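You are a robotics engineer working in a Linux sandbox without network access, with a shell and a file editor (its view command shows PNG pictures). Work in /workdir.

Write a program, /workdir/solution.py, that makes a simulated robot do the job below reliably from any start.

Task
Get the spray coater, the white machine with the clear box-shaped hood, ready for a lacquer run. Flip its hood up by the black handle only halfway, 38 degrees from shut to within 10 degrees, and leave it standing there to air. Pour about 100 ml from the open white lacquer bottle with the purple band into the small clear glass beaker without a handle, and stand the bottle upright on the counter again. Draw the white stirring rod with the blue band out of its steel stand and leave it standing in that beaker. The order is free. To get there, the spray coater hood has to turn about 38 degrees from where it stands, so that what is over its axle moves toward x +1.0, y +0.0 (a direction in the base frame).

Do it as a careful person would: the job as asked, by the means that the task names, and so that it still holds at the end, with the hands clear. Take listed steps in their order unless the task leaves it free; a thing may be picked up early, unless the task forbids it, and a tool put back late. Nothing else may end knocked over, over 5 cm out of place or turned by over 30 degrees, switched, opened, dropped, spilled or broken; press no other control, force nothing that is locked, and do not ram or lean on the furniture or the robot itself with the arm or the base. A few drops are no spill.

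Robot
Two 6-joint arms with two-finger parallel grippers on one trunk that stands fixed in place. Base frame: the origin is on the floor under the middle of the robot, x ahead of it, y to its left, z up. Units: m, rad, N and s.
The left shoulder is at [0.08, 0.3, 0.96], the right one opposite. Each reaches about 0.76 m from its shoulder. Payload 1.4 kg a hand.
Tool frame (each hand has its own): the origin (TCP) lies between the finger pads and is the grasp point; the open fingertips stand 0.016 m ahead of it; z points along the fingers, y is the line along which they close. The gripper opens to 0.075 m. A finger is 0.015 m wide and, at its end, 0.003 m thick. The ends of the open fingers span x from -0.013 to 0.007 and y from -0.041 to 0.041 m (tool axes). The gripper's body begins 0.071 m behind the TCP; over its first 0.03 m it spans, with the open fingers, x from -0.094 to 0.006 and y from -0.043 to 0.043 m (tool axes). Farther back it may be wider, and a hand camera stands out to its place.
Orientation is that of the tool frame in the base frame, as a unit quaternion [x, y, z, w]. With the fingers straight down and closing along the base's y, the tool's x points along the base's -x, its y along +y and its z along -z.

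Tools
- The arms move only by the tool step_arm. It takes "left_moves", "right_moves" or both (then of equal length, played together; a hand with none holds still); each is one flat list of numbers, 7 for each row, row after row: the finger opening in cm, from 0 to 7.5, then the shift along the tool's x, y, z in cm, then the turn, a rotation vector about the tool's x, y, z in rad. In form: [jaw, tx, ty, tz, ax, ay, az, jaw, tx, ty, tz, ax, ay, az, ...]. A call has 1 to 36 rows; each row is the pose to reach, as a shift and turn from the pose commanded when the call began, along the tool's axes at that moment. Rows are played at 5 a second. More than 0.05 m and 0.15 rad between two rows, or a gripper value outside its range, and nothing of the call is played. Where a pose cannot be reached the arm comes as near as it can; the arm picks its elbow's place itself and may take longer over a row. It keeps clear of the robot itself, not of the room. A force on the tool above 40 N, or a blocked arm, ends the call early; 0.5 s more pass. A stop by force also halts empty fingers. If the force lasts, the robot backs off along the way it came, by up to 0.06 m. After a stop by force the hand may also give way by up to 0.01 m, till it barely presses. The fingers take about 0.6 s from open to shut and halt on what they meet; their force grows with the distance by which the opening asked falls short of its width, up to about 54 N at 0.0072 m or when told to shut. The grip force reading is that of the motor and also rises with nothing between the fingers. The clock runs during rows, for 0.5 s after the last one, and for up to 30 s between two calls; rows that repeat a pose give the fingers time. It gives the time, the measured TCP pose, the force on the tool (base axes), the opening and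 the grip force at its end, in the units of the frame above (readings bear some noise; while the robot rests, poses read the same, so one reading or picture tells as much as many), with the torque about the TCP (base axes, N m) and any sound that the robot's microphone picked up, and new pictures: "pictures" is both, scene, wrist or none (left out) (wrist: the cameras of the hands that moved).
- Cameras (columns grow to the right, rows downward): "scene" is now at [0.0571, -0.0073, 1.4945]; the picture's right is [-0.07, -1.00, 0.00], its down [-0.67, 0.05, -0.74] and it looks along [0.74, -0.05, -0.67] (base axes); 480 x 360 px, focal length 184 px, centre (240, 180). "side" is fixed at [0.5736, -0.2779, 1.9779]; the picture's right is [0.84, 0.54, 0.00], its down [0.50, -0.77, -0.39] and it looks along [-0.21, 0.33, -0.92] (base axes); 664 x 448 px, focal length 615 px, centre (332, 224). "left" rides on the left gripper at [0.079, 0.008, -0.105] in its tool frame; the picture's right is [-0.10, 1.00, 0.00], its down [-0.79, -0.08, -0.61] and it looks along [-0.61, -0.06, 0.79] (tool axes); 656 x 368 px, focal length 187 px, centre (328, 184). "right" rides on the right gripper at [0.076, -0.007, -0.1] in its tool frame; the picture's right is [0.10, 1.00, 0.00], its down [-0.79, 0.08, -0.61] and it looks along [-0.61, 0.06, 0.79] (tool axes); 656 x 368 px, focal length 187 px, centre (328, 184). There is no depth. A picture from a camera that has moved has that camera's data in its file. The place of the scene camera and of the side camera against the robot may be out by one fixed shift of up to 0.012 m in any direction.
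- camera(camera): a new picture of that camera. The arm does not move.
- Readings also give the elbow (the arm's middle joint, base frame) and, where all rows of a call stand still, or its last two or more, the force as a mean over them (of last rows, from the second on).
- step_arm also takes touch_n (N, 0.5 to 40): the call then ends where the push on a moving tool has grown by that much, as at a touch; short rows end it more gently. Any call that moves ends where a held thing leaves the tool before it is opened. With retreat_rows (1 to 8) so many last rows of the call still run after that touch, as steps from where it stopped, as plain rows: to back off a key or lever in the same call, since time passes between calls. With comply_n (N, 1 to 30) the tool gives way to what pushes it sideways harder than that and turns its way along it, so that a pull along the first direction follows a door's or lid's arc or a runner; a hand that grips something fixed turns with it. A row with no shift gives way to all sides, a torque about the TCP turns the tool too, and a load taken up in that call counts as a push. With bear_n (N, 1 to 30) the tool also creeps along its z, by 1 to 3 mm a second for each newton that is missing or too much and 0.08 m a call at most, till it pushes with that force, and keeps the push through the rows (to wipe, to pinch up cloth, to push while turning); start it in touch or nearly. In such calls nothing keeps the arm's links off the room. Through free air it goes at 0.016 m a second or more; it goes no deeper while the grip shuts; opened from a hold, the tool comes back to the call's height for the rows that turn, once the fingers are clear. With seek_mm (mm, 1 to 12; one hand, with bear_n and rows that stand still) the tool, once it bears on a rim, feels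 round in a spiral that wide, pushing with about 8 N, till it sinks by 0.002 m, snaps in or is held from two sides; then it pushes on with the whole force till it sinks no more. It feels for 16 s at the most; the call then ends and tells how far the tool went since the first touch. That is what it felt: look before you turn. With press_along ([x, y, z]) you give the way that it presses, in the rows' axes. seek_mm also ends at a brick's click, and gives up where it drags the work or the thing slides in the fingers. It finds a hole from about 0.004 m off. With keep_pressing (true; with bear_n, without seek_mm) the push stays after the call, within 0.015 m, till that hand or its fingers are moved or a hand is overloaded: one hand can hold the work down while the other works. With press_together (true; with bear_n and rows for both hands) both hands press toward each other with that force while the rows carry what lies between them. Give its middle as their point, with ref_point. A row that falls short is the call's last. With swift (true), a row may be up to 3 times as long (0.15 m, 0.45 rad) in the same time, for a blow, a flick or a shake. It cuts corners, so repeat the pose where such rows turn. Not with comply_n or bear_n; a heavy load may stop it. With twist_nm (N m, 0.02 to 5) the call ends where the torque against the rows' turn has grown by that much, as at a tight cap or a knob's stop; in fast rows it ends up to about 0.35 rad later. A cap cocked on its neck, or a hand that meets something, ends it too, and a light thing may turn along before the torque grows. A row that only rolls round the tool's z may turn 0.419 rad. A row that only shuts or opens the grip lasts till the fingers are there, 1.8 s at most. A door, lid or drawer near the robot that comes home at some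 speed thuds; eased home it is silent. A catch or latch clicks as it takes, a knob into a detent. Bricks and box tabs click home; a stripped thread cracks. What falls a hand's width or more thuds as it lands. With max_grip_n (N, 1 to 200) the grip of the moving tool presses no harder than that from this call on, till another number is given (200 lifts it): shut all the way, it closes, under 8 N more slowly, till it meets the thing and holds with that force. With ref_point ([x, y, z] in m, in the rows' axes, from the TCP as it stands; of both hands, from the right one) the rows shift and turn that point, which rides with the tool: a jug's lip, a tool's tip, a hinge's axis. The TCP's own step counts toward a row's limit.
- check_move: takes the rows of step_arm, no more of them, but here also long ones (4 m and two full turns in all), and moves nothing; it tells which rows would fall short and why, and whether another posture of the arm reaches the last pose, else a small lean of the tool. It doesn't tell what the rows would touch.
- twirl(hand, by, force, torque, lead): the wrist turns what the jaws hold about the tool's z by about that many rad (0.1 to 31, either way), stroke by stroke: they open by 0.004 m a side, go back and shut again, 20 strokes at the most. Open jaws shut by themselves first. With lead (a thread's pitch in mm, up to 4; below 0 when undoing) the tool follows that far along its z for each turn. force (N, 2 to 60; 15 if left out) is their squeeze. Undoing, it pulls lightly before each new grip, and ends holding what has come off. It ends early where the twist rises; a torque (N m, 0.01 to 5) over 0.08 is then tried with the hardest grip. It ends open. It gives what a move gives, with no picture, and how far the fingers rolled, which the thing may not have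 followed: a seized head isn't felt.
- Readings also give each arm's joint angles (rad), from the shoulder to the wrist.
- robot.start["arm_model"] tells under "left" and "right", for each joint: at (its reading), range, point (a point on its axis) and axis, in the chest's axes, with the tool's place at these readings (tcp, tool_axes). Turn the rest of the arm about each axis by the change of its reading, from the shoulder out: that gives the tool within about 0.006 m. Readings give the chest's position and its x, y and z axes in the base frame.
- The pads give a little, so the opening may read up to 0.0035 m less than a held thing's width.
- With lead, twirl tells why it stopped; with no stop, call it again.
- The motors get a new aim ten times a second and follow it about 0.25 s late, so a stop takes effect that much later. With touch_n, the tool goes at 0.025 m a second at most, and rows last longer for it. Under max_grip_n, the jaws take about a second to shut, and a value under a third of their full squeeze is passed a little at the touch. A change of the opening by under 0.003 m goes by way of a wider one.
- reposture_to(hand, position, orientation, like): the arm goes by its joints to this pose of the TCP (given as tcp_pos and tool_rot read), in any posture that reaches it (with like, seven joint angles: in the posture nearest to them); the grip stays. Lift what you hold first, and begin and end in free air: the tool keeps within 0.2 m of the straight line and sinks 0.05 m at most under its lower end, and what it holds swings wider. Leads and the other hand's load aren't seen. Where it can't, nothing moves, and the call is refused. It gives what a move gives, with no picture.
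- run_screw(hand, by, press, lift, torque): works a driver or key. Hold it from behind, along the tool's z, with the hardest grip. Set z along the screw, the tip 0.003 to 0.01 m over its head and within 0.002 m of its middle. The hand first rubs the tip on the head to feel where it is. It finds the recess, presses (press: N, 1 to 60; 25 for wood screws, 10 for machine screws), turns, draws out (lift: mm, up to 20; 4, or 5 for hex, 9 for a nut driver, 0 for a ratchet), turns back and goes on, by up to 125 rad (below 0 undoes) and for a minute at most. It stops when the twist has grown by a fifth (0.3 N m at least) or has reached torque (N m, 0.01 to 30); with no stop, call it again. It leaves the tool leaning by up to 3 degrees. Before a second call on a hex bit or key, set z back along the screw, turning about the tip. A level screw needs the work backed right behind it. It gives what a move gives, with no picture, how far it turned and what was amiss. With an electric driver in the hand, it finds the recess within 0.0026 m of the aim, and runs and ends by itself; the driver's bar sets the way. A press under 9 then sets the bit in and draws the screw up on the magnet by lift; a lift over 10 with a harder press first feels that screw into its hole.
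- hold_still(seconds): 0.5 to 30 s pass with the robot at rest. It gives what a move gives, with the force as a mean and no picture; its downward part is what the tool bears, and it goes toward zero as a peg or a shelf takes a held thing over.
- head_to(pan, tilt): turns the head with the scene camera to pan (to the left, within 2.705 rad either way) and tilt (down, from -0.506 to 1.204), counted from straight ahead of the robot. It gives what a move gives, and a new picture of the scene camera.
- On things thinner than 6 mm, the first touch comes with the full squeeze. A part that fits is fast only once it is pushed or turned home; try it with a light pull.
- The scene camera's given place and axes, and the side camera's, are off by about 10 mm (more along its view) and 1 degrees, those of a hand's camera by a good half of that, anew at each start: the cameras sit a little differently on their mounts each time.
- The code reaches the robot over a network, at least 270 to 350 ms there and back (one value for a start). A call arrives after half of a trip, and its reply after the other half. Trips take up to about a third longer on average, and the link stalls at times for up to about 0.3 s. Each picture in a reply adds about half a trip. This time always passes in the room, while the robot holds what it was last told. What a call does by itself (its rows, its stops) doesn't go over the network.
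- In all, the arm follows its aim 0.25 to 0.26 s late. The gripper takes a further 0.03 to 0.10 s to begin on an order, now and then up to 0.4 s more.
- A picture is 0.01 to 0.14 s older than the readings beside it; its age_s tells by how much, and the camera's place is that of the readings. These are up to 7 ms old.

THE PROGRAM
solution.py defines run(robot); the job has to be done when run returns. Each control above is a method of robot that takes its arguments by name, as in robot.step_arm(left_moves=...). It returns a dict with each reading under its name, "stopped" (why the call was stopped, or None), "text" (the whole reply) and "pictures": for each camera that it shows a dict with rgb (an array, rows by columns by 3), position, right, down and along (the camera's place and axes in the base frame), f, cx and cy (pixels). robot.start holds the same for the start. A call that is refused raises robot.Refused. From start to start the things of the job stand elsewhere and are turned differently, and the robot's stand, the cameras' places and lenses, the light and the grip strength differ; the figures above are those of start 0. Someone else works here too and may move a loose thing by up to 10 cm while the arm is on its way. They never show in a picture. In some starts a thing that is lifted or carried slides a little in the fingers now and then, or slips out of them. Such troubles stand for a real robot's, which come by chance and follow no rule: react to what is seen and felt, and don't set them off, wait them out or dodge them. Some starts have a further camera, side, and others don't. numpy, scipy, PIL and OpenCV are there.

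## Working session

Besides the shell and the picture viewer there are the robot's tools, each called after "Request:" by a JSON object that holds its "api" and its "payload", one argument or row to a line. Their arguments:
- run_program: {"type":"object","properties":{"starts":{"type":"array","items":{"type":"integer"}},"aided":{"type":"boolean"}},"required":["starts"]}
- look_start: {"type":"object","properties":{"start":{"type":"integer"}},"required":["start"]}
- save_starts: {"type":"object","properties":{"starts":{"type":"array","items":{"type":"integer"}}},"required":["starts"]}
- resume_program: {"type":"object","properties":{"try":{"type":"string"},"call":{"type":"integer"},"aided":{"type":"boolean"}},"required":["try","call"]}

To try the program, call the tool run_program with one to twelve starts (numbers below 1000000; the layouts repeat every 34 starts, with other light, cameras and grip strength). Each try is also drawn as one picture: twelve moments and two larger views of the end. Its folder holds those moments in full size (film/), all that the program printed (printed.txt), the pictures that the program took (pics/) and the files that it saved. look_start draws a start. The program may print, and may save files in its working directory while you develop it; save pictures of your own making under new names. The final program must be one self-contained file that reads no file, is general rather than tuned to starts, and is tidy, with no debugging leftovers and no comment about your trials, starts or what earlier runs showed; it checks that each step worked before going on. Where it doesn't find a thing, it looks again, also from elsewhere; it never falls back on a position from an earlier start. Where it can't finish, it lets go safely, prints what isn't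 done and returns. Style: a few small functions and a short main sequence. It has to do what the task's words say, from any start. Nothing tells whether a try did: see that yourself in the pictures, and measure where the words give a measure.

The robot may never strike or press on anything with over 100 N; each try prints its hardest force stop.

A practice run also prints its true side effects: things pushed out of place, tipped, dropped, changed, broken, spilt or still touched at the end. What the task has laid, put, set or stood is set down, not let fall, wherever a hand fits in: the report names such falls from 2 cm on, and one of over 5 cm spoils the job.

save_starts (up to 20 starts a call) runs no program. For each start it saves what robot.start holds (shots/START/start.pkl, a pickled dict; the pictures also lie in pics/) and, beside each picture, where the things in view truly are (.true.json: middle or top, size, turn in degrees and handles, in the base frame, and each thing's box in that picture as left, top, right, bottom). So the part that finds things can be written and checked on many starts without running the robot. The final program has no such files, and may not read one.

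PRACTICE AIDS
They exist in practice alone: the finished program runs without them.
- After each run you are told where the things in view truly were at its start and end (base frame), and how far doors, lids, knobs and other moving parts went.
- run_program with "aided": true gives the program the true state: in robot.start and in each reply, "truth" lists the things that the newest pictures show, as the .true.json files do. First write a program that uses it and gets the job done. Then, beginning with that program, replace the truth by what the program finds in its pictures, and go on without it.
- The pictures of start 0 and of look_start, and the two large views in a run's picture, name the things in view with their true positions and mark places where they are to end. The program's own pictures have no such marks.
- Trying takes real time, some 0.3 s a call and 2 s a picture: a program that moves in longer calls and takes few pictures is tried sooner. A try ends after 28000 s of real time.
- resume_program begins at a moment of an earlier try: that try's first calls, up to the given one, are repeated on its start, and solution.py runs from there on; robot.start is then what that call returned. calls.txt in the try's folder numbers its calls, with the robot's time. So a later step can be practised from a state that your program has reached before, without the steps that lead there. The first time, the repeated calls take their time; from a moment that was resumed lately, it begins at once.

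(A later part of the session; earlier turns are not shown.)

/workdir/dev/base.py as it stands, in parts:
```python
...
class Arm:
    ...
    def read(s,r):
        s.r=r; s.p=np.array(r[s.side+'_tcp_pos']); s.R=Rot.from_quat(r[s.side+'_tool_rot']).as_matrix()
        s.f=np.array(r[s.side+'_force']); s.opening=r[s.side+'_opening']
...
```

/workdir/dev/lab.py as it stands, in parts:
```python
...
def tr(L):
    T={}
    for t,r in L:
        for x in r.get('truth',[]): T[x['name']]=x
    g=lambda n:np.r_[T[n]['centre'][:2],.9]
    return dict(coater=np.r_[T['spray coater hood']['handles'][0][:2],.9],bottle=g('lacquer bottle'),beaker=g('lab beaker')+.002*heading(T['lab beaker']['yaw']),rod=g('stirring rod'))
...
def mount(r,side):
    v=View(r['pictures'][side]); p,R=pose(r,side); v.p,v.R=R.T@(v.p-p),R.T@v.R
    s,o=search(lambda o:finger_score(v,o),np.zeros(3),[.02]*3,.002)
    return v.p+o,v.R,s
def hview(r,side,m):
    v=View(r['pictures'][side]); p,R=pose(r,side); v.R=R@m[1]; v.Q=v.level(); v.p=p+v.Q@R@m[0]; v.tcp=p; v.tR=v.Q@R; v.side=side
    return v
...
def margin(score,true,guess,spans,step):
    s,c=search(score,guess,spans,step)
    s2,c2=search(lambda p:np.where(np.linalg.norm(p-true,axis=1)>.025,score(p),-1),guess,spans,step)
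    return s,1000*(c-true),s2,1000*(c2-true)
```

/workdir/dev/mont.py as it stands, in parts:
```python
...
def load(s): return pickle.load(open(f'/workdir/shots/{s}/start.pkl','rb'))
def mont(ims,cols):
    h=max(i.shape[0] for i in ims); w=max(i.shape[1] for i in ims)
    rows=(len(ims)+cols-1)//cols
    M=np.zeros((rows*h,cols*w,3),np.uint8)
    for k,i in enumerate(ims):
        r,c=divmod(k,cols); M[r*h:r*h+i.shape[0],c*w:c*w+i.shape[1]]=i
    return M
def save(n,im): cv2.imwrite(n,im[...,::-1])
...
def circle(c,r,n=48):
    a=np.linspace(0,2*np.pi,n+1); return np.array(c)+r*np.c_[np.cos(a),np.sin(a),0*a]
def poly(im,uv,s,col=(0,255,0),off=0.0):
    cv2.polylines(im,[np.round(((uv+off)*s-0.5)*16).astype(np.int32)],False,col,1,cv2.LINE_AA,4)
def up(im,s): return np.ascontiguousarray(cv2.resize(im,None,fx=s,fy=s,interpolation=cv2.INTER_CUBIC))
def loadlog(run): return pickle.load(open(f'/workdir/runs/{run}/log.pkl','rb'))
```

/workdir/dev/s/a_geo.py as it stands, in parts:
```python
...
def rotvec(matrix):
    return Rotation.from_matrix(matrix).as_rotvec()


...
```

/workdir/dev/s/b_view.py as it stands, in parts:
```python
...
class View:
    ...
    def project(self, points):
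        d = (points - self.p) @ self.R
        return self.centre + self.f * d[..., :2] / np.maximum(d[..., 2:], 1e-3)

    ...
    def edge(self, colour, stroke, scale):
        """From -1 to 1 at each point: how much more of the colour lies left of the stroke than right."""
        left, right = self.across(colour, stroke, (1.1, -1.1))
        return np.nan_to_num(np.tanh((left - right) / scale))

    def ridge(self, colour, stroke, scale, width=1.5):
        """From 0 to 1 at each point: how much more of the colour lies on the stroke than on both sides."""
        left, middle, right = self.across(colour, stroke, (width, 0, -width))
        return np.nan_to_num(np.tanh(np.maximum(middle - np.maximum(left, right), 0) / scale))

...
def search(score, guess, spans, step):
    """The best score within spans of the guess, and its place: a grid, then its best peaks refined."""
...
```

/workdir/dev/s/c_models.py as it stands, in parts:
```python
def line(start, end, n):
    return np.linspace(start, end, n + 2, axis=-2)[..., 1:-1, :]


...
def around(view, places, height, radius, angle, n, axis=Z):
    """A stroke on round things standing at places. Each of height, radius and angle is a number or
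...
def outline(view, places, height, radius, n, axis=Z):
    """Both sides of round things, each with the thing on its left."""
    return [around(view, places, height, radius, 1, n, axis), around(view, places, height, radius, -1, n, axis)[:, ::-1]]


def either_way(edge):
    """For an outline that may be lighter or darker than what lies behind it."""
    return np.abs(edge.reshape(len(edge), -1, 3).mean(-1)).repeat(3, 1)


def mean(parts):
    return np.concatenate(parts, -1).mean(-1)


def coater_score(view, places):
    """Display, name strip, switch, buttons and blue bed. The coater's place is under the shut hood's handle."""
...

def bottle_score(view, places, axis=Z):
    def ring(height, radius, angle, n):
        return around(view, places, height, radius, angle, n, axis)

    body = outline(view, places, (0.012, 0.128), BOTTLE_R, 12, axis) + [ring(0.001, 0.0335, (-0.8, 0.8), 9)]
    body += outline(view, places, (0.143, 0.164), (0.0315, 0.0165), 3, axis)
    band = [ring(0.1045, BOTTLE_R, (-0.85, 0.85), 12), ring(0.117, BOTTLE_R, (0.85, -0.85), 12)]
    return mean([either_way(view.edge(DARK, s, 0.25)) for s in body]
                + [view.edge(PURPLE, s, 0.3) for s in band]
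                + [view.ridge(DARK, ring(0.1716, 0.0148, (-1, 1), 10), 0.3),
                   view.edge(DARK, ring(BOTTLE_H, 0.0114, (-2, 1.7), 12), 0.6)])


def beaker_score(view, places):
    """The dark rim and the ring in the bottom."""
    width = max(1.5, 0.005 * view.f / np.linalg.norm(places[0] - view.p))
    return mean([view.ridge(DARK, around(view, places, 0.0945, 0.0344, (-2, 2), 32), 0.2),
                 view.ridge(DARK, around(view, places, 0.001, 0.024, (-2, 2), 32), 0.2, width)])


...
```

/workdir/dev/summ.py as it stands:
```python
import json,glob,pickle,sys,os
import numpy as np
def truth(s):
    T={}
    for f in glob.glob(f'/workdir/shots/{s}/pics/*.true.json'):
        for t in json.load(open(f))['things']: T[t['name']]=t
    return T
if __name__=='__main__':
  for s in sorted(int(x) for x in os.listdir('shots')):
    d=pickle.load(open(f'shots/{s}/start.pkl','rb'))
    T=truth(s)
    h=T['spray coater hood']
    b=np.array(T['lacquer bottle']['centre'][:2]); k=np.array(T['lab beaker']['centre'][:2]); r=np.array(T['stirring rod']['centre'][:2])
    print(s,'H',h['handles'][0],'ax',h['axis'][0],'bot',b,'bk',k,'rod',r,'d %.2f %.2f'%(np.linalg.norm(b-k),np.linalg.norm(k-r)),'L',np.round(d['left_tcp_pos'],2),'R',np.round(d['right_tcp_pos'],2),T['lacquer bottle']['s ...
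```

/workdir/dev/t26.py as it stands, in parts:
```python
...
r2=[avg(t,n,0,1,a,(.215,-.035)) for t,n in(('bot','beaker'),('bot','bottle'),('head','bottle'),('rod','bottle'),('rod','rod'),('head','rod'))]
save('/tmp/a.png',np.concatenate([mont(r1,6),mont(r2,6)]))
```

```bash
cd /workdir/dev; cat base.py; echo ------; cat e3.py; echo -----; cat e4.py; echo ----; cat mk.sh; echo; cat t31.py; echo ----; cat t32.py
```

```text
import pickle
np.set_printoptions(precision=4,suppress=True,linewidth=170)
LOG=[]
def log(tag,r):
    LOG.append((tag,r))
    return r
def dump():
    pickle.dump(LOG,open('log.pkl','wb'))
class Arm:
    def __init__(s,robot,side):
        s.robot=robot; s.side=side; s.read(robot.start); s.cp,s.cR=s.p.copy(),s.R.copy(); s.jaw=min(7.5,s.opening*100)
        if 'arm_model' in robot.start: s.chain=Chain(robot.start['arm_model'][side],np.array(robot.start['chest position']))
    def read(s,r):
        s.r=r; s.p=np.array(r[s.side+'_tcp_pos']); s.R=Rot.from_quat(r[s.side+'_tool_rot']).as_matrix()
        s.f=np.array(r[s.side+'_force']); s.opening=r[s.side+'_opening']
    def rows(s,way,step=0.03,turn=0.1):
        out=[]; p,R=s.cp,s.cR
        for p1,R1 in way:
            p1=np.array(p1,float)
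            w=rotvec(R.T@R1); n=int(max(1,np.ceil(np.linalg.norm(p1-p)/step),np.ceil(np.linalg.norm(w)/turn)))
            out+=[(p+(p1-p)*k/n,R@rot(w*k/n)) for k in range(1,n+1)]
            p,R=p1,R1
        return out
    def play(s,poses,tag='',jaw=None,**kw):
        if jaw is not None: s.jaw=jaw
        for i in range(0,len(poses),36):
            ch=poses[i:i+36]; flat=[]
            for p,R in ch: flat+=[s.jaw,*(100*s.cR.T@(p-s.cp)),*rotvec(s.cR.T@R)]
            k=dict(kw)
            if i+36<len(poses): k.pop('pictures',None)
            r=log(tag,s.robot.step_arm(**{s.side+'_moves':[float(v) for v in flat]},**k))
            s.read(r); s.cp,s.cR=ch[-1]
            print(f"{tag:12s} {s.side[0]} t={r['t']:.1f} p={s.p} err={1000*(s.p-s.cp)} rerr={np.degrees(rotvec(s.R@s.cR.T)).round(1)} f={s.f} op={s.opening} gf={r[s.side+'_finger_force']} {r['stopped'] or ''}")
            if r['stopped']: print(r['text']); break
        return r
    def go(s,p,R=None,tag='',step=0.03,turn=0.1,hold=0,**kw):
        poses=s.rows([(p,s.cR if R is None else R)],step,turn)
        return s.play(poses+poses[-1:]*hold,tag,**kw)
def things(r): return {t['name']:t for t in r.get('truth',[])}
def hdir(az): return np.array([np.cos(np.radians(az)),np.sin(np.radians(az)),0])
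def sgo(a,p,R,tag,**kw):
    """go, with the present droop taken out"""
    return a.go(p+a.cp-a.p,a.cR@a.R.T@R,tag,**kw)
------
def run(robot):
    log('start',robot.start)
    T=things(robot.start)
    bot=np.r_[T['lacquer bottle']['centre'][:2],.9]; bk=np.r_[T['lab beaker']['centre'][:2],.9]
    L,R=Arm(robot,'left'),Arm(robot,'right')
    M={h:calib_mount(robot.start,h) for h in('left','right')}
    for a,sg in((L,1),(R,-1)):
        a.play(a.rows([((0.26,a.p[1],1.0),tool(0,85)),((0.25,sg*0.40,1.08),tool(0,45))]),'park',pictures='wrist')
    robot.head_to(pan=0,tilt=0.8)
    L.go((0.33,0.12,1.28),tool(-70,38),'shape',pictures='wrist')
    for ro in(0,90):
        R.go((0.45,-0.08,1.25),tool(20,0,ro),f'shape{ro}',pictures='both'); log(f'shape{ro}',robot.camera(camera='left')); log(f'shape{ro}',robot.camera(camera='side'))
    R.go((0.3,-0.25,1.15),tool(10,30),'back')
    L.go((0.33,0.2,1.15),tool(-40,40),'watch')
    L.go((0.345,0.165,1.03),tool(-40,40),'watch',pictures='wrist')
    az=10; u=hdir(az); G=tool(az,15); Q=np.eye(3); c=bot.copy(); H=0.085
    R.go(c+0.12*Z-0.13*u,tool(az,30),'bot far',pictures='wrist')
    for back,dz in((0.09,0.01),(0.055,0),(0.04,0)):
        v=hand_view(R.r,'right',M['right']); s,c=search(lambda c:bottle_score(v,c),c,[.024,.024,.018],[.003]*3)
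        print('bottle',s,c,'in tool',1000*v.tR.T@(c+H*Z-v.tcp),'Q',np.degrees(rotvec(v.Q)))
        if back==0.055: delta=bot-c
        tgt=c+(H+dz)*Z-back*u
        (sgo if back<.06 else Arm.go)(R,tgt,v.Q.T@G,'appr',step=0.01,pictures='wrist')
    sgo(R,c+H*Z+0.002*u,v.Q.T@G,'in',step=0.01,pictures='wrist')
    R.go(R.cp,tag='close',jaw=0,hold=2,pictures='wrist')
    p0,R0,cp0,cR0=R.p,R.R,R.cp,R.cR
    d=hdir(90); lip=R.R.T@v.Q.T@(c+0.188*Z+0.0135*d-R.p); Q=v.Q
    R.go(R.cp+0.07*Z,tag='lift',step=0.015,pictures='wrist')
    sgo(R,p0+0.05*Z,R0,'lift2',pictures='wrist')
    def pose(th):
        Rt=rot(np.cross(Z,d)*np.radians(th))@tool(0,15); K=[0,30,45,60,70,80]
        return bk-delta+np.interp(th,K,[-.1,-.06,-.035,-.015,-.012,-.012])*d+(0.095+np.interp(th,K,[.14,.12,.09,.06,.048,.045]))*Z-Rt@lip,Q.T@Rt
    for th in(0,30,45,60): sgo(R,*pose(th),f't{th}',step=0.015,pictures='both')
    for th in range(66,90,2):
        sgo(R,*pose(th),f't{th}',step=0.01,turn=0.04,hold=8,pictures='wrist')
        log(f't{th}',robot.camera(camera='left'))
        if th in(70,80,88): log(f't{th}',robot.camera(camera='side'));log(f't{th}',robot.camera(camera='scene'))
        print(things(R.r).get('lacquer bottle'))
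    for th in(60,45,30,0): sgo(R,*pose(th),f'b{th}',step=0.015)
    sgo(R,p0+0.05*Z,R0,'over'); sgo(R,p0+0.01*Z,R0,'over')
    R.go(cp0,cR0,'down',step=0.005,turn=.02,pictures='wrist')
    R.go(R.cp,tag='open',jaw=7.5,hold=2,pictures='wrist')
    R.go(R.cp-0.08*u,tag='out',step=0.01,pictures='both')
    log('end',robot.camera(camera='left'))
    print(things(R.r)['lab beaker'],things(R.r)['lacquer bottle'])
    dump()
-----
def run(robot):
    log('start',robot.start)
    T=things(robot.start)
    L,R=Arm(robot,'left'),Arm(robot,'right')
    for a,sg in((L,1),(R,-1)):
        a.play(a.rows([((0.26,a.p[1],1.0),tool(0,85)),((0.25,sg*0.40,1.08),tool(0,45))],0.045,0.14),'park',pictures='wrist')
    r=log('head',robot.head_to(pan=0,tilt=0.8)); T.update(things(r))
    H=np.array(T['spray coater hood']['handles'][0]); b=np.r_[T['lacquer bottle']['centre'][:2],.9]; rod=np.r_[T['stirring rod']['centre'][:2],.9]
    R.play(R.rows([((0.30,b[1]-.03,1.05),tool(10,25)),(b+.11*Z-.125*hdir(10),tool(10,20))],.045,.14),'bot',pictures='both')
    R.play(R.rows([((0.30,b[1]-.03,1.05),tool(10,25)),((0.25,-.4,1.08),tool(0,45))],.045,.14),'park2')
    G=tool(0,45); L.play(L.rows([((0.3,rod[1],1.12),G),(rod+.18*Z-.1*G[:,2],G)],.045,.14),'rod',pictures='wrist')
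    G=tool(0,40,-90); L.play(L.rows([((0.38,rod[1],1.24),tool(0,35)),((0.4,H[1]+.05,1.24),tool(0,35,-90)),(H-.13*G[:,2],G)],.045,.14),'hood',pictures='wrist')
    dump()
----
#!/bin/bash
cd /workdir/dev; cat kin.py vis.py per.py base.py "$@" | grep -v '#DEV' > ../solution.py

from lab import *
V=pickle.load(open('/tmp/S.pkl','rb'))
for n in sys.argv[1:]:
    m=MODELS[n]; R=[]
    for v in V:
        s,e,s2,e2=margin(lambda p:m(v,p),v.T[n],np.r_[v.T['coater'][0]-.08,0,.9],[.13,.45,0],.004); R.append((s,s2,np.linalg.norm(e),v.s,*e2[:2])); v.channels={}
    R=np.array(R); print(n,'true',np.sort(R[:,0])[:8].round(2).tolist(),R[R[:,0].argsort()[:8],3].astype(int),'false',np.sort(R[:,1])[::-1][:5].round(2).tolist(),'err',np.sort(R[:,2])[::-1][:5])
----
from lab import *
np.set_printoptions(precision=2)
V=pickle.load(open('/tmp/S.pkl','rb'))+[v for k,v in pickle.load(open('/tmp/V2.pkl','rb')).items() if k[1]=='bot']
def parts(view,places,axis=Z):
    ring=lambda *a:around(view,places,*a,axis)
    o=dict(side=[either_way(view.edge(DARK,s,.25)) for s in outline(view,places,(.012,.128),BOTTLE_R,12,axis)],
      foot=[either_way(view.edge(DARK,ring(.001,.0335,(-.8,.8),9),.25))],
      sh=[either_way(view.edge(DARK,s,.25)) for s in outline(view,places,(.143,.164),(.0315,.0165),3,axis)],
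      band=[view.edge(PURPLE,s,.3) for s in(ring(.1045,BOTTLE_R,(-.85,.85),12),ring(.117,BOTTLE_R,(.85,-.85),12))],
      ring=[view.ridge(DARK,ring(.1716,.0148,(-1,1),10),.3)],ringp=[view.ridge(PURPLE,ring(.1716,.0148,(-1,1),10),.1)],
      mouth=[view.edge(DARK,ring(BOTTLE_H,.0114,(-2,1.7),12),.6)],
      smooth=[np.abs(view.edge(DARK,s,.25)) for s in(ring(.126,BOTTLE_R,(-.7,.7),6),ring(.15,.026,(-.6,.6),5),ring(.015,BOTTLE_R,(-.7,.7),6),ring((.122,.158),(.0353,.021),0,6))],
      bl=[view.edge(BLUE,s,.08) for s in outline(view,places,(.012,.09),BOTTLE_R,9,axis)])
    return o
for name,VV in(('scene',V[:-12]),('wrist',V[-12:])):
  T=[];F=[]
  for v in VV:
    g,sp=(np.r_[v.T['coater'][0]-.08,0,.9],[.13,.45,0]) if name=='scene' else (v.T['bottle'],[.1,.1,0])
    s,e,s2,e2=margin(lambda p:bottle_score(v,p),v.T['bottle'],g,sp,.004)
    for A,x in((T,e),(F,e2)): A.append([mean(p)[0] for p in parts(v,v.T['bottle'][None]+x/1000).values()])
    v.channels={}
  print(name,list(parts(v,v.T['bottle'][None])))
  for A in(T,F): A=np.array(A); print(A.min(0),'\n',A.mean(0),'\n',A.max(0),'\n')
```

View /workdir/start0/pics/000_side.png

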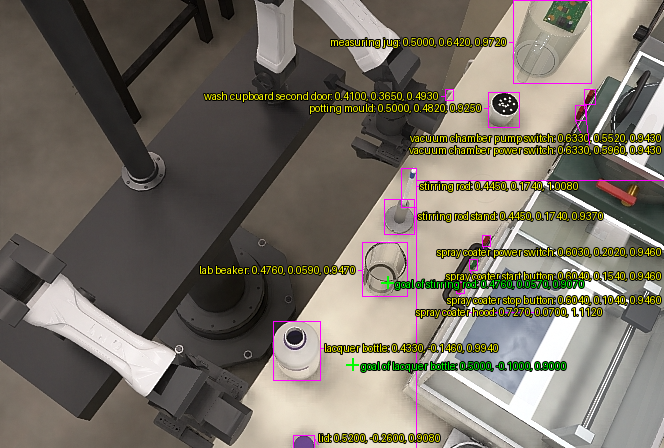

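```bash
cd /workdir; ls runs/005_start0 runs/005_start0/pics | head -120; cat runs/005_start0/printed.txt | head -70; ls /tmp/*.pkl; cat dev/t30.py; cat dev/t29.py
```

```text
runs/005_start0:
calls.txt
film
film.png
log.pkl
pics
printed.txt
solution.py

runs/005_start0/pics:
000_left.json
000_left.png
000_right.json
000_right.png
000_scene.json
000_scene.png
000_side.json
000_side.png
001_left.json
001_left.png
002_right.json
002_right.png
004_scene.json
004_scene.png
005_left.json
005_left.png
006_right.json
006_right.png
006_scene.json
006_scene.png
007_left.json
007_left.png
008_side.json
008_side.png
009_right.json
009_right.png
009_scene.json
009_scene.png
010_left.json
010_left.png
011_side.json
011_side.png
015_left.json
015_left.png
016_right.json
016_right.png
018_right.json
018_right.png
019_right.json
019_right.png
021_right.json
021_right.png
022_right.json
022_right.png
023_right.json
023_right.png
025_right.json
025_right.png
026_right.json
026_right.png
027_right.json
027_right.png
027_scene.json
027_scene.png
028_right.json
028_right.png
028_scene.json
028_scene.png
029_right.json
029_right.png
029_scene.json
029_scene.png
030_right.json
030_right.png
030_scene.json
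030_scene.png
031_right.json
031_right.png
032_left.json
032_left.png
033_right.json
033_right.png
035_left.json
035_left.png
036_right.json
036_right.png
037_left.json
037_left.png
038_side.json
038_side.png
039_scene.json
039_scene.png
040_right.json
040_right.png
041_left.json
041_left.png
042_right.json
042_right.png
044_left.json
044_left.png
045_right.json
045_right.png
046_left.json
046_left.png
047_right.json
047_right.png
049_left.json
049_left.png
050_right.json
050_right.png
051_left.json
051_left.png
052_side.json
052_side.png
053_scene.json
053_scene.png
054_right.json
054_right.png
055_left.json
055_left.png
park         l t=3.4 p=[0.2487 0.4005 1.0793] err=[-1.3  0.5 -0.7] rerr=[0.  0.2 0.3] f=[ 1.3 -3.5 -4. ] op=0.075 gf=0.0 
park         r t=6.8 p=[ 0.2493 -0.3988  1.0788] err=[-0.7  1.2 -1.2] rerr=[ 0.1  0.6 -0.2] f=[ 0.5  2.1 -1.7] op=0.075 gf=0.1 
shape        l t=11.4 p=[0.3104 0.1921 1.2275] err=[-19.6  72.1 -52.5] rerr=[ 0.9  0.7 17.8] f=[-0.3 -0.2 -1.1] op=0.075 gf=0.0 
shape0       r t=15.2 p=[ 0.4478 -0.0812  1.2455] err=[-2.2 -1.2 -4.5] rerr=[-0.   0.7 -0. ] f=[-3.1 -1.6 -3.4] op=0.075 gf=0.0 
shape90      r t=20.7 p=[ 0.4512 -0.0783  1.2472] err=[ 1.2  1.7 -2.8] rerr=[-0.7  0.5 -0.3] f=[3.  2.6 2.8] op=0.075 gf=0.0 
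back         r t=26.5 p=[ 0.3017 -0.2496  1.1532] err=[1.7 0.4 3.2] rerr=[ 0.5 -0.5 -0. ] f=[ 1.8 -1.   4.2] op=0.075 gf=0.1 
watch        l t=28.6 p=[0.2805 0.2676 1.1003] err=[-49.5  67.6 -49.7] rerr=[ 1.   1.5 17.9] f=[ 0.1 -1.6  3.8] op=0.075 gf=0.0 
watch        l t=30.4 p=[0.3035 0.2425 0.9799] err=[-41.5  77.5 -50.1] rerr=[ 1.   1.3 17.7] f=[1.3 1.  1.8] op=0.075 gf=0.0 
bot far      r t=32.7 p=[ 0.3039 -0.1693  1.0233] err=[-1.075  -0.7257  3.3   ] rerr=[-0.  -0.1  0.2] f=[ 1.1 -1.2  2.7] op=0.075 gf=0.0 
bottle 0.7311598 [ 0.444  -0.1441  0.8985] in tool [-33.0116   1.3877 144.0993] Q [-2.1184 -1.7656  0.1596]
appr         r t=35.3 p=[ 0.3556 -0.1594  0.9964] err=[0.1927 0.3683 2.9   ] rerr=[ 0.3 -0.2 -0. ] f=[-1.3  1.4  4.2] op=0.075 gf=0.2 
bottle 0.6354018 [ 0.4493 -0.1437  0.9036] in tool [-17.2168   0.2032  93.7721] Q [-2.1157 -1.4217 -0.4771]
appr         r t=37.7 p=[ 0.3909 -0.1549  0.9795] err=[-4.0629 -1.231  -6.17  ] rerr=[-0.2  0.8 -0.3] f=[-3.3 -0.8  0.3] op=0.075 gf=0.1 
bottle 0.50064796 [ 0.4358 -0.1467  0.8987] in tool [-16.4796   0.5452  42.745 ] Q [-2.1612 -1.6058 -0.5815]
appr         r t=39.2 p=[ 0.3967 -0.1535  0.9858] err=[-3.7606 -1.0351 -4.05  ] rerr=[-0.2  0.6 -0.3] f=[-4.2 -0.6 -0.5] op=0.075 gf=0.0 
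in           r t=41.3 p=[ 0.4378 -0.146   0.9834] err=[-3.7202 -0.6324 -4.33  ] rerr=[-0.4  0.5 -0.3] f=[-3.4 -1.2 -0.4] op=0.075 gf=0.1 
close        r t=43.1 p=[ 0.438  -0.1461  0.9834] err=[-3.5202 -0.7324 -4.33  ] rerr=[-0.2  0.6 -0.2] f=[-2.4 -2.  -0.1] op=0.0694 gf=54.1 
lift         r t=45.1 p=[ 0.43   -0.1496  1.0156] err=[-11.5202  -4.2324 -42.13  ] rerr=[-3.4  7.1  0.4] f=[ 2.7  1.  -7.1] op=0.0694 gf=53.7 
lift2        r t=46.5 p=[ 0.4402 -0.1449  1.0334] err=[ -9.3202  -3.0324 -42.13  ] rerr=[-3.8  7.7  0.2] f=[ 1.4  1.2 -4.6] op=0.0694 gf=54.5 
t0           r t=49.3 p=[ 0.4932 -0.0552  1.0382] err=[ -8.3566  -6.4121 -39.224 ] rerr=[-4.7  5.8  1. ] f=[-3.5 -3.1 -8.2] op=0.0694 gf=54.4 
t30          r t=51.7 p=[ 0.4958 -0.0575  1.0446] err=[ -4.7929  -2.205  -30.2895] rerr=[-2.7  4.6  1.2] f=[-4.4 -5.  -6.3] op=0.0694 gf=53.6 
t45          r t=53.6 p=[ 0.4946 -0.0543  1.032 ] err=[ -2.4293  -0.4858 -23.0745] rerr=[-2.   3.6  1.2] f=[-3.2 -5.2 -4.1] op=0.0694 gf=54.2 
t60          r t=55.4 p=[ 0.4937 -0.0498  1.02  ] err=[ -0.9657  -0.561  -21.3257] rerr=[-1.7  3.4  1.4] f=[-1.8 -2.4 -2.1] op=0.0694 gf=54.4 
t66          r t=58.8 p=[ 0.4929 -0.0511  1.0238] err=[ -0.3021  -0.0476 -18.8298] rerr=[-1.3  2.9  1.1] f=[-1.3 -1.4 -2.6] op=0.0694 gf=53.8 
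{'name': 'lacquer bottle', 'centre': [0.485, -0.043, 1.031], 'size': [0.072, 0.072, 0.188], 'yaw': -49.0, 'tilt': 66, 'foot_top_z': [0.95, 1.112]}
t68          r t=62.3 p=[ 0.4932 -0.0509  1.0247] err=[  0.6615   1.0545 -16.5305] rerr=[-1.1  2.5  1. ] f=[-1.1  1.1 -2.3] op=0.0694 gf=53.7 
{'name': 'lacquer bottle', 'centre': [0.485, -0.043, 1.032], 'size': [0.072, 0.072, 0.188], 'yaw': -47.0, 'tilt': 68, 'foot_top_z': [0.954, 1.11]}
t70          r t=65.7 p=[ 0.4913 -0.0525  1.0225] err=[ -0.2748   0.8224 -17.5601] rerr=[-1.3  2.7  1. ] f=[ 0.4 -0.2 -2.8] op=0.0694 gf=53.9 
{'name': 'lacquer bottle', 'centre': [0.484, -0.045, 1.029], 'size': [0.072, 0.072, 0.188], 'yaw': -42.0, 'tilt': 70, 'foot_top_z': [0.954, 1.105]}
t72          r t=70.1 p=[ 0.4929 -0.0526  1.0266] err=[  0.3888   1.2326 -17.4466] rerr=[-1.3  2.4  1.1] f=[ 0.1  0.3 -2.6] op=0.0694 gf=54.6 
{'name': 'lacquer bottle', 'centre': [0.485, -0.044, 1.033], 'size': [0.072, 0.072, 0.188], 'yaw': -40.0, 'tilt': 72, 'foot_top_z': [0.96, 1.106]}
t74          r t=73.4 p=[ 0.492  -0.0546  1.0273] err=[  0.1524   0.2605 -19.6138] rerr=[-1.2  2.8  1.1] f=[-0.1 -0.3 -3.4] op=0.0694 gf=54.3 
{'name': 'lacquer bottle', 'centre': [0.484, -0.046, 1.034], 'size': [0.072, 0.072, 0.188], 'yaw': -37.0, 'tilt': 74, 'foot_top_z': [0.963, 1.104]}
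t76          r t=76.8 p=[ 0.4922 -0.0542  1.0346] err=[  0.116    0.1807 -17.4811] rerr=[-1.5  2.7  1. ] f=[-0.4 -0.9 -3.2] op=0.0694 gf=54.5 
{'name': 'lacquer bottle', 'centre': [0.484, -0.046, 1.041], 'size': [0.072, 0.072, 0.188], 'yaw': -33.0, 'tilt': 76, 'foot_top_z': [0.973, 1.108]}
t78          r t=80.2 p=[ 0.4926 -0.0547  1.0355] err=[  0.4796  -0.0327 -17.4635] rerr=[-1.2  2.6  0.9] f=[ 0.3 -1.5 -2.6] op=0.0694 gf=53.9 
{'name': 'lacquer bottle', 'centre': [0.484, -0.046, 1.041], 'size': [0.072, 0.072, 0.188], 'yaw': -30.0, 'tilt': 78, 'foot_top_z': [0.976, 1.106]}
t80          r t=83.5 p=[ 0.4921 -0.0554  1.0393] err=[  0.3433  -0.706  -16.6715] rerr=[-1.4  2.5  0.5] f=[-0.4 -0.7 -3. ] op=0.0694 gf=53.9 
{'name': 'lacquer bottle', 'centre': [0.484, -0.047, 1.045], 'size': [0.072, 0.072, 0.188], 'yaw': -26.0, 'tilt': 80, 'foot_top_z': [0.983, 1.106]}
t82          r t=87.9 p=[ 0.4925 -0.0552  1.0428] err=[  0.6069  -1.0661 -16.0113] rerr=[-1.1  2.1  0.3] f=[-1.3  0.  -2.3] op=0.0694 gf=54.0 
{'name': 'lacquer bottle', 'centre': [0.484, -0.047, 1.048], 'size': [0.072, 0.072, 0.188], 'yaw': -22.0, 'tilt': 82, 'foot_top_z': [0.989, 1.107]}
t84          r t=91.2 p=[ 0.4927 -0.055   1.0464] err=[  1.0705  -1.2397 -15.3847] rerr=[-1.2  2.   0.3] f=[ 0.  -0.5 -3.3] op=0.0694 gf=53.5 
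{'name': 'lacquer bottle', 'centre': [0.484, -0.046, 1.051], 'size': [0.072, 0.072, 0.188], 'yaw': -16.0, 'tilt': 84, 'foot_top_z': [0.996, 1.107]}
t86          r t=94.6 p=[ 0.4921 -0.0549  1.0498] err=[  0.9341  -1.4536 -14.9889] rerr=[-1.1  1.9  0.2] f=[-1.1 -1.4 -2.7] op=0.0694 gf=53.5 
{'name': 'lacquer bottle', 'centre': [0.484, -0.046, 1.054], 'size': [0.072, 0.072, 0.188], 'yaw': -12.0, 'tilt': 86, 'foot_top_z': [1.002, 1.107]}
t88          r t=97.9 p=[ 0.4921 -0.0542  1.0538] err=[  0.7978  -1.2344 -14.217 ] rerr=[-1.2  1.9  0.3] f=[ 0.5 -0.5 -2.1] op=0.0694 gf=53.4 
{'name': 'lacquer bottle', 'centre': [0.484, -0.046, 1.058], 'size': [0.072, 0.072, 0.188], 'yaw': -6.0, 'tilt': 88, 'foot_top_z': [1.009, 1.108]}
b60          r t=101.7 p=[ 0.4901 -0.0467  1.0114] err=[ -1.3386   1.7904 -21.0682] rerr=[-1.9  2.2  0.6] f=[ 3.3  5.2 -2.6] op=0.0694 gf=53.1 
b45          r t=103.1 p=[ 0.4914 -0.0549  1.0244] err=[ -2.175    2.9096 -21.4531] rerr=[-1.9  2.5  0.8] f=[ 2.6  2.3 -2.5] op=0.0694 gf=53.2 
b30          r t=104.6 p=[ 0.4929 -0.0625  1.0376] err=[ -1.5114   2.1168 -19.5186] rerr=[-2.   2.4  0.5] f=[ 4.2  4.1 -2.8] op=0.0694 gf=53.8 
b0           r t=106.6 p=[ 0.4893 -0.055   1.0272] err=[ -4.4478  -1.063  -27.6126] rerr=[-3.5  4.   0.9] f=[ 7.2  6.2 -1.4] op=0.0694 gf=52.9 
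over         r t=108.3 p=[ 0.4379 -0.1466  1.0343] err=[ -4.5478  -1.563  -26.7126] rerr=[-2.1  4.6  0.2] f=[ 5.1  4.  -1.4] op=0.0694 gf=53.3 
over         r t=109.5 p=[ 0.435  -0.1486  0.9986] err=[ -7.5478  -4.063  -21.5126] rerr=[-1.9  4.4  0.2] f=[0.7 1.  1.6] op=0.0694 gf=53.5 
down         r t=111.8 p=[ 0.438  -0.1463  0.9835] err=[-3.5202 -0.9324 -4.23  ] rerr=[-0.6  1.3  0.1] f=[-1.6  0.1  1.7] op=0.0694 gf=53.4 
open         r t=113.7 p=[ 0.44   -0.1452  0.9883] err=[-1.5202  0.1676  0.57  ] rerr=[0.1 0.1 0.1] f=[-0.9 -0.1  0.8] op=0.0753 gf=0.0 
out          r t=116.6 p=[ 0.3644 -0.1578  0.9913] err=[1.6644 1.4595 3.57  ] rerr=[ 0.1 -0.8  0.4] f=[ 1.3 -1.8  0.7] op=0.0753 gf=0.0 
{'name': 'lab beaker', 'centre': [0.476, 0.06, 0.947], 'size': [0.075, 0.071, 0.095], 'yaw': -91.0, 'tilt': 0, 'foot_top_z': [0.9, 0.995]} {'name': 'lacquer bottle', 'centre': [0.432, -0.147, 0.994], 'size': [0.072, 0.072, 0.188], 'yaw': -60.0, 'tilt': 0, 'foot_top_z': [0.9, 1.088]}
/tmp/S.pkl
/tmp/V.pkl
/tmp/V2.pkl
/tmp/V3.pkl
from lab import *
from summ import truth
V=[]
for s in list(range(38))+[1038,50039]:
    v=View(load(s)['pictures']['scene']); v.level(); v.T=tr([('',dict(truth=list(truth(s).values())))])
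    sc,c=search(lambda c:coater_score(v,c),np.array([.65,0,.9]),[.2,.45,0],.005)
    sc,c=search(lambda c:coater_score(v,c),c,[.04,.02,.04],.004); v.off=v.T['coater']-c; v.p+=v.off; v.sc=sc; v.channels={}; v.s=s; V.append(v)
print(np.array([v.sc for v in V]).min(),np.abs([v.off for v in V]).max(0)*1000)
for k,v in pickle.load(open('/tmp/V2.pkl','rb')).items():
    if k[1]=='head': v.s=k[0]; V.append(v)
pickle.dump(V,open('/tmp/S.pkl','wb'))
from lab import *
V=pickle.load(open('/tmp/V2.pkl','rb')); E={}
for k,v in V.items():
    v.T=tr(loadlog(f'006_start{k[0]}'))
    s,c=search(lambda c:coater_score(v,c),v.T['coater'],[.009]*3,.003); v.p+=v.T['coater']-c; v.sc=s
    for n,m in MODELS.items():
        s,c=search(lambda p:m(v,p),v.T[n],[.018,.018,0],.003)
        if s>.33: E.setdefault((k[1]+k[2][0],n),[]).append(np.r_[1000*(c-v.T[n])[:2],100*s])
    s,c=search(lambda p:handle_score(v,p),v.T['coater']+HANDLE,[0,0,.018],.002); E.setdefault((k[1]+k[2][0],'handle'),[]).append(np.r_[1000*(c-v.T['coater']-HANDLE)[1:],100*s])
    v.channels={}
for k,e in E.items(): e=np.array(e); print(k,len(e),'mean',e.mean(0),'sd',e.std(0),'max',np.abs(e).max(0)[:2],'min score',e[:,2].min().round())
pickle.dump(V,open('/tmp/V2.pkl','wb'))
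```

```bash
cd /workdir/dev; cat > t33.py <<'E'
from lab import *
np.set_printoptions(precision=2)
V=pickle.load(open('/tmp/S.pkl','rb')); W=[v for k,v in pickle.load(open('/tmp/V2.pkl','rb')).items() if k[1]=='bot']
def bs(view, places, axis=Z):
    def ring(height, radius, angle, n):
        return around(view, places, height, radius, angle, n, axis)

    body = outline(view, places, (0.012, 0.128), BOTTLE_R, 9, axis) + [ring(0.001, 0.0335, (-0.8, 0.8), 6)]
    body += outline(view, places, (0.143, 0.164), (0.0315, 0.0165), 3, axis)
    band = [ring(0.1045, BOTTLE_R, (-0.85, 0.85), 10), ring(0.117, BOTTLE_R, (0.85, -0.85), 10)]
    plain = [ring(0.126, BOTTLE_R, (-0.7, 0.7), 5), ring(0.15, 0.026, (-0.6, 0.6), 5), ring((0.122, 0.158), (BOTTLE_R, 0.021), 0, 5)]
    neck = ring(0.1716, 0.0148, (-1, 1), 12)
    return mean([either_way(view.edge(DARK, s, 0.25)) for s in body] + [view.edge(PURPLE, s, 0.2) for s in band]
                + [0.5 - np.abs(view.edge(DARK, s, 0.25)) for s in plain]
                + [view.ridge(DARK, neck, 0.3), view.ridge(PURPLE, neck, 0.1), view.edge(DARK, ring(BOTTLE_H, 0.0114, (-2, 1.7), 12), 0.6)])
for name,VV in(('scene',V),('wrist',W)):
  R=[]
  for v in VV:
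    g,sp=(np.r_[v.T['coater'][0]-.08,0,.9],[.13,.45,0]) if name=='scene' else (v.T['bottle'],[.1,.1,0])
    s,e,s2,e2=margin(lambda p:bs(v,p),v.T['bottle'],g,sp,.004); R.append((s,s2,np.linalg.norm(e),getattr(v,'s',0),s-s2)); v.channels={}
  R=np.array(R); print(name,'true',np.sort(R[:,0])[:8],R[R[:,0].argsort()[:8],3].astype(int),'false',np.sort(R[:,1])[::-1][:5],'err',np.sort(R[:,2])[::-1][:5],'margin',np.sort(R[:,4])[:5])
E
time python3 t33.py
```

```text
scene true [0.35 0.35 0.38 0.39 0.41 0.42 0.42 0.42] [ 27  12   7  14 109  26  15  18] false [0.32 0.3  0.3  0.3  0.29] err [4.63 4.01 3.81 3.41 3.28] margin [0.05 0.1  0.11 0.16 0.17]
wrist true [0.37 0.41 0.42 0.43 0.46 0.47 0.48 0.53] [0 0 0 0 0 0 0 0] false [0.26 0.24 0.22 0.21 0.21] err [10.39  8.38  7.08  5.15  5.  ] margin [0.16 0.17 0.22 0.24 0.24]
real	0m31.284s
user	0m30.909s
sys	0m0.452s
```

```bash
cd /workdir/dev; cat > t34.py <<'E'
from lab import *
L=loadlog('005_start0')
ims=[]
for t,r in L:
    if t in('t60','t72','t76','t78','t80','t82','t84','t88','out') and 'right' in r.get('pictures',{}):
        im=r['pictures']['right']['rgb']; im=np.ascontiguousarray(im); cv2.putText(im,t,(4,14),0,.5,(255,255,0),1); ims.append(im)
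save('/tmp/a.png',mont(ims,3))
E
python3 t34.py
```

```text
(no output)
```

View /tmp/a.png

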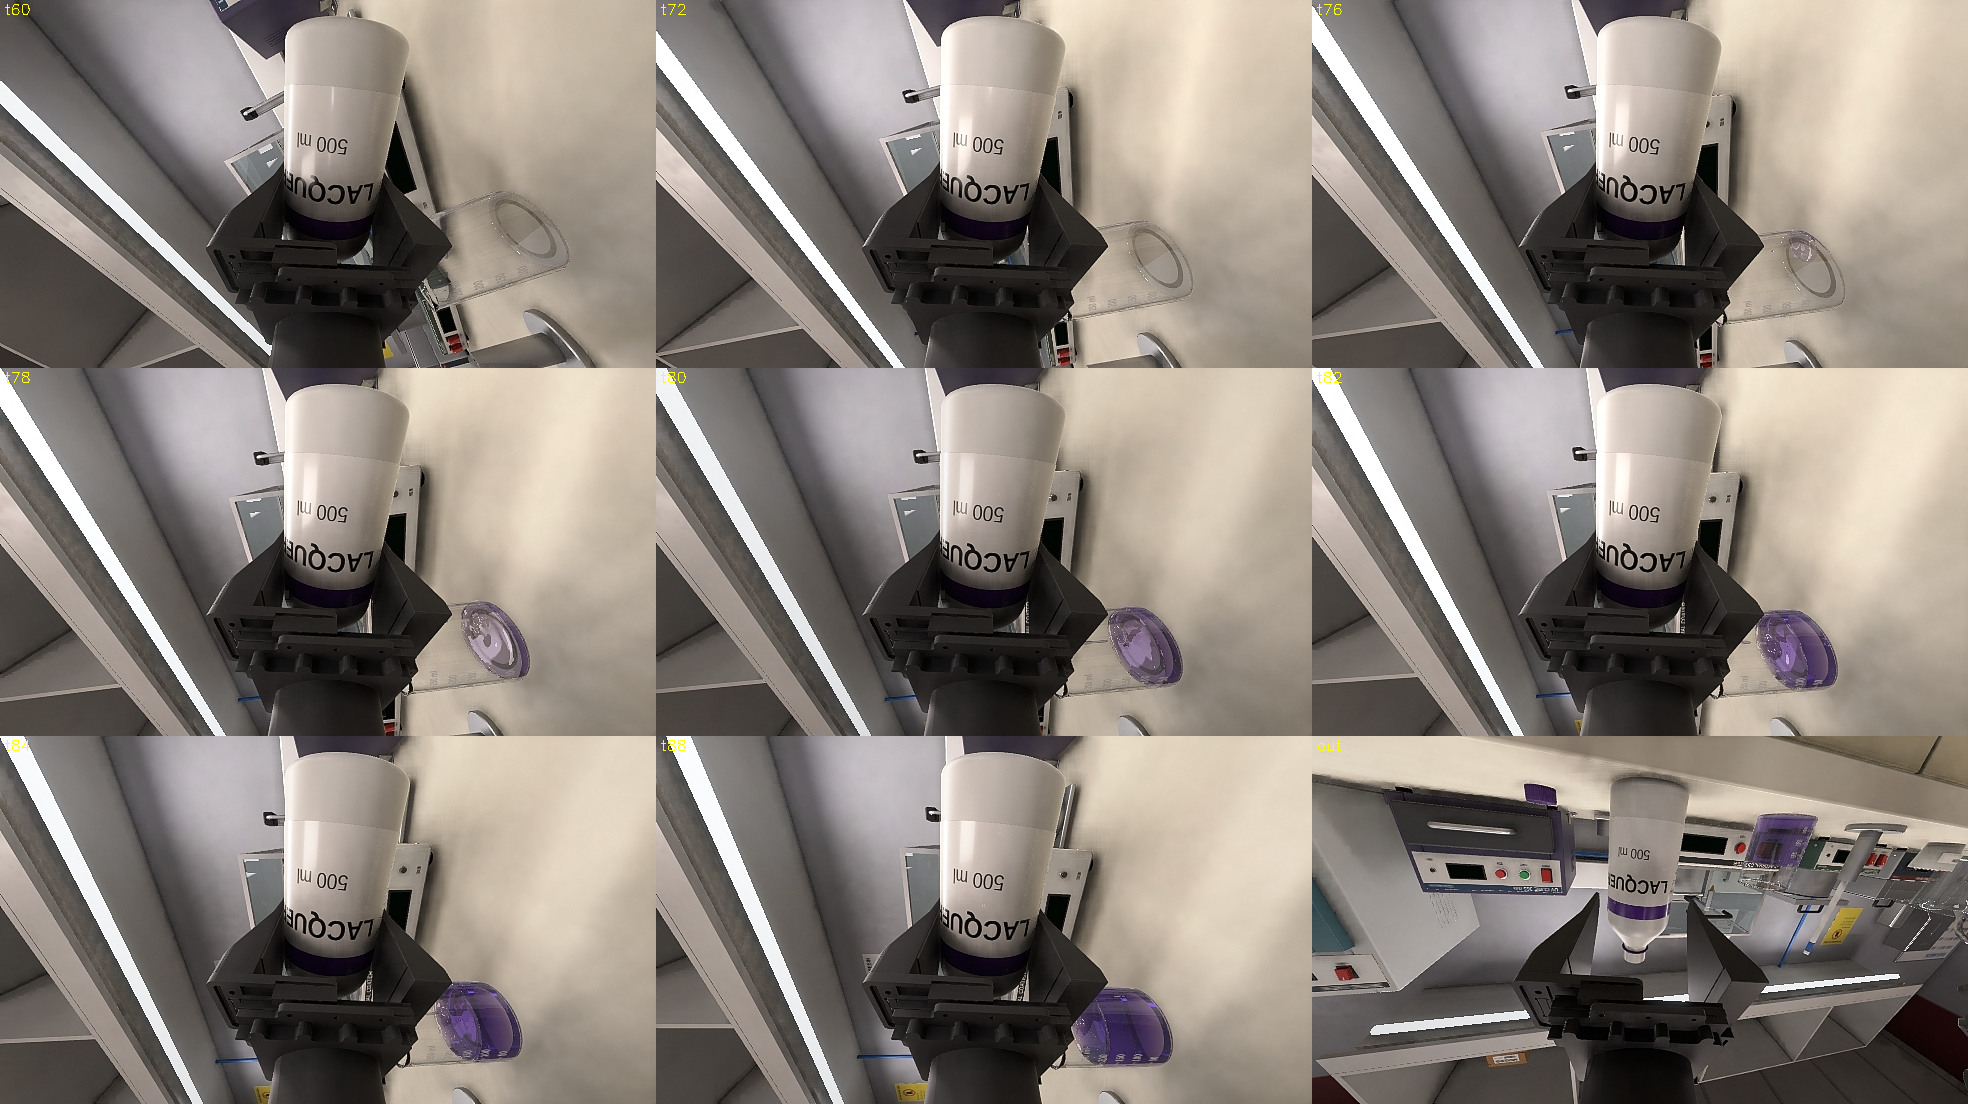

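```bash
cd /workdir/dev; python3 - <<'E'
import re
s=open('s/c_models.py').read()
a=s.index('def bottle_score'); b=s.index('def beaker_score')
t=open('t33.py').read(); t=t[t.index('def bs('):t.index('for name,VV')].replace('def bs(','def bottle_score(')
open('s/c_models.py','w').write(s[:a]+t+'\n\n'+s[b:])
E
cat > t35.py <<'E'
from lab import *
L=loadlog('005_start0'); T=tr(L[:1]); m=mount(L[0][1],'right')
def lacquer_score(view, fits):
    places, level = fits[:, :3], fits[:, 3:, None] * Z
    bottom = around(view, places, 0.003, 0.033, (-1, 1), 20)
    top = around(view, places + level[:, 0], 0.003, 0.0325, (1, 3), 24)
    side = [line(bottom[:, -1], top[:, 0], 5), line(top[:, -1], bottom[:, 0], 5)]
    return mean([view.edge(PURPLE, s, 0.3) for s in [bottom, top] + side])
ims=[]
for t,r in L:
    if t[0]=='t' and 'right' in r.get('pictures',{}):
        t0=time.time(); v=hview(r,'right',m); t1=time.time()
        sc,c=search(lambda c:coater_score(v,c),T['coater'],[.036]*3,.003); t2=time.time()
        sb,b=search(lambda c:beaker_score(v,c),T['beaker'],[.036]*3,.003); t3=time.time()
        sl,l=search(lambda c:lacquer_score(v,c),np.r_[T['beaker'],.03],[.016,.016,.016,.032],.004); t4=time.time()
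        print(t,'Q',np.degrees(rotvec(v.Q)),'coater %.2f'%sc,1000*(c-T['coater']),'beaker %.2f'%sb,1000*(b-T['beaker']),'lacq %.2f'%sl,1000*(l-np.r_[T['beaker'],0]),'%.2f %.2f %.2f %.2f'%(t1-t0,t2-t1,t3-t2,t4-t3))
        if t in('t30','t45','t60','t72','t76','t78','t80','t82','t84','t86'):
            im=up(v.rgb,3)
            if t>'t76':
                for h in(.003,.003+l[3]): poly(im,v.project(circle(l[:3]+h*Z,.033)),3,off=.5)
            else:
                for h,rr in((.001,.024),(.0945,.0344)): poly(im,v.project(circle(b+h*Z,rr)),3,off=.5)
            ims.append(im[480:1050,1200:1800])
save('/tmp/a.png',mont(ims[1:],3))
E
python3 t35.py
```

```text
t0 Q [-2.6 -1.2 -0.5] coater 0.22 [ 2.9 -2.6 -2.1] beaker 0.27 [ 14.6 -36.4  -5.8] lacq 0.06 [ 1.5 17.7 -7.7 61.7] 0.21 0.27 0.17 0.24
t30 Q [-2.3 -0.9 -0.5] coater 0.34 [ 1.7 -1.5 -2.4] beaker 0.37 [10.9  4.9 -5.4] lacq 0.08 [ 15.2 -11.8   5.3  64.7] 0.14 0.28 0.17 0.19
t45 Q [-2.3 -1.  -0.3] coater 0.33 [ 3.2 -1.9 -3.4] beaker 0.42 [ 5.6 -4.5 -0.6] lacq 0.08 [19.3 -9.5 18.2 49.8] 0.13 0.26 0.17 0.18
t60 Q [-2.1 -0.8 -0.5] coater 0.14 [ 38.4  21.  -13.9] beaker 0.44 [12.9  6.5 -8.4] lacq 0.03 [-15.7   0.   12.7  65.8] 0.09 0.21 0.17 0.18
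t66 Q [-2.  -0.8 -0.8] coater 0.11 [ 27.    7.  -11.8] beaker 0.44 [ 8.5 -1.1 -2.8] lacq 0.04 [-0.8 18.5 19.  63. ] 0.07 0.21 0.17 0.19
t68 Q [-2.  -0.7 -0.7] coater 0.11 [ 39.3   4.5 -17.6] beaker 0.44 [10.9  4.1 -6.2] lacq 0.03 [19.  21.  12.8 59. ] 0.07 0.22 0.17 0.18
t70 Q [-2.1 -0.5 -0.6] coater 0.10 [13.5  0.6 -8.6] beaker 0.43 [ 8.2 -0.7 -4.1] lacq 0.03 [ 3.  -6.   1.6 64.2] 0.06 0.21 0.17 0.18
t72 Q [-1.9 -0.6 -0.7] coater 0.09 [ 1.9 -3.4 -2.8] beaker 0.48 [ 9.2 -0.4 -4.1] lacq 0.02 [ -1.8 -12.    8.5  26.4] 0.06 0.23 0.18 0.18
t74 Q [-2.1 -0.7 -0.6] coater 0.11 [15.  -0.9 -8.4] beaker 0.46 [ 7.9 -1.9 -3.4] lacq 0.03 [ 7.  -6.   5.7 55.8] 0.06 0.22 0.18 0.19
t76 Q [-2.1 -0.5 -0.7] coater 0.12 [-8.9 -6.4  2.1] beaker 0.50 [ 8.8 -0.4 -4.3] lacq 0.05 [ 14.    5.  -12.    3.5] 0.07 0.23 0.18 0.18
t78 Q [-1.9 -0.5 -0.9] coater 0.13 [-2.4 -5.3 -0.8] beaker 0.42 [12.2  5.1 -5.8] lacq 0.22 [ 9.  -1.  -4.   4.8] 0.06 0.22 0.18 0.19
t80 Q [-2.2 -0.2 -0.7] coater 0.13 [-7.7 -6.2  0.4] beaker 0.34 [12.8  6.8 -2.8] lacq 0.28 [ 8.3 -0.4 -4.8 12.5] 0.07 0.22 0.21 0.25
t82 Q [-2.  -8.3 -0.9] coater 0.12 [22.5 -2.3 13.3] beaker 0.34 [  2.8 -25.5  17. ] lacq 0.28 [18.  -8.   3.  18.2] 0.06 0.27 0.23 0.22
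t84 Q [-1.9 -6.5 -1. ] coater 0.13 [16.9 -3.2  9.9] beaker 0.29 [24.   5.6 15.2] lacq 0.29 [18.  -1.3 -1.7 26.2] 0.06 0.29 0.22 0.23
t86 Q [-1.9 -4.9 -1.1] coater 0.13 [12.9 -2.6  6.6] beaker 0.29 [  0.2 -19.7  15.6] lacq 0.33 [19.  -1.  -3.6 23. ] 0.07 0.30 0.24 0.23
t88 Q [-1.9 -3.1 -1. ] coater 0.12 [11.1 -2.8  0.7] beaker 0.26 [-12.2 -33.2  30. ] lacq 0.33 [14.8 -1.  -3.5 24.5] 0.08 0.26 0.20 0.25
```

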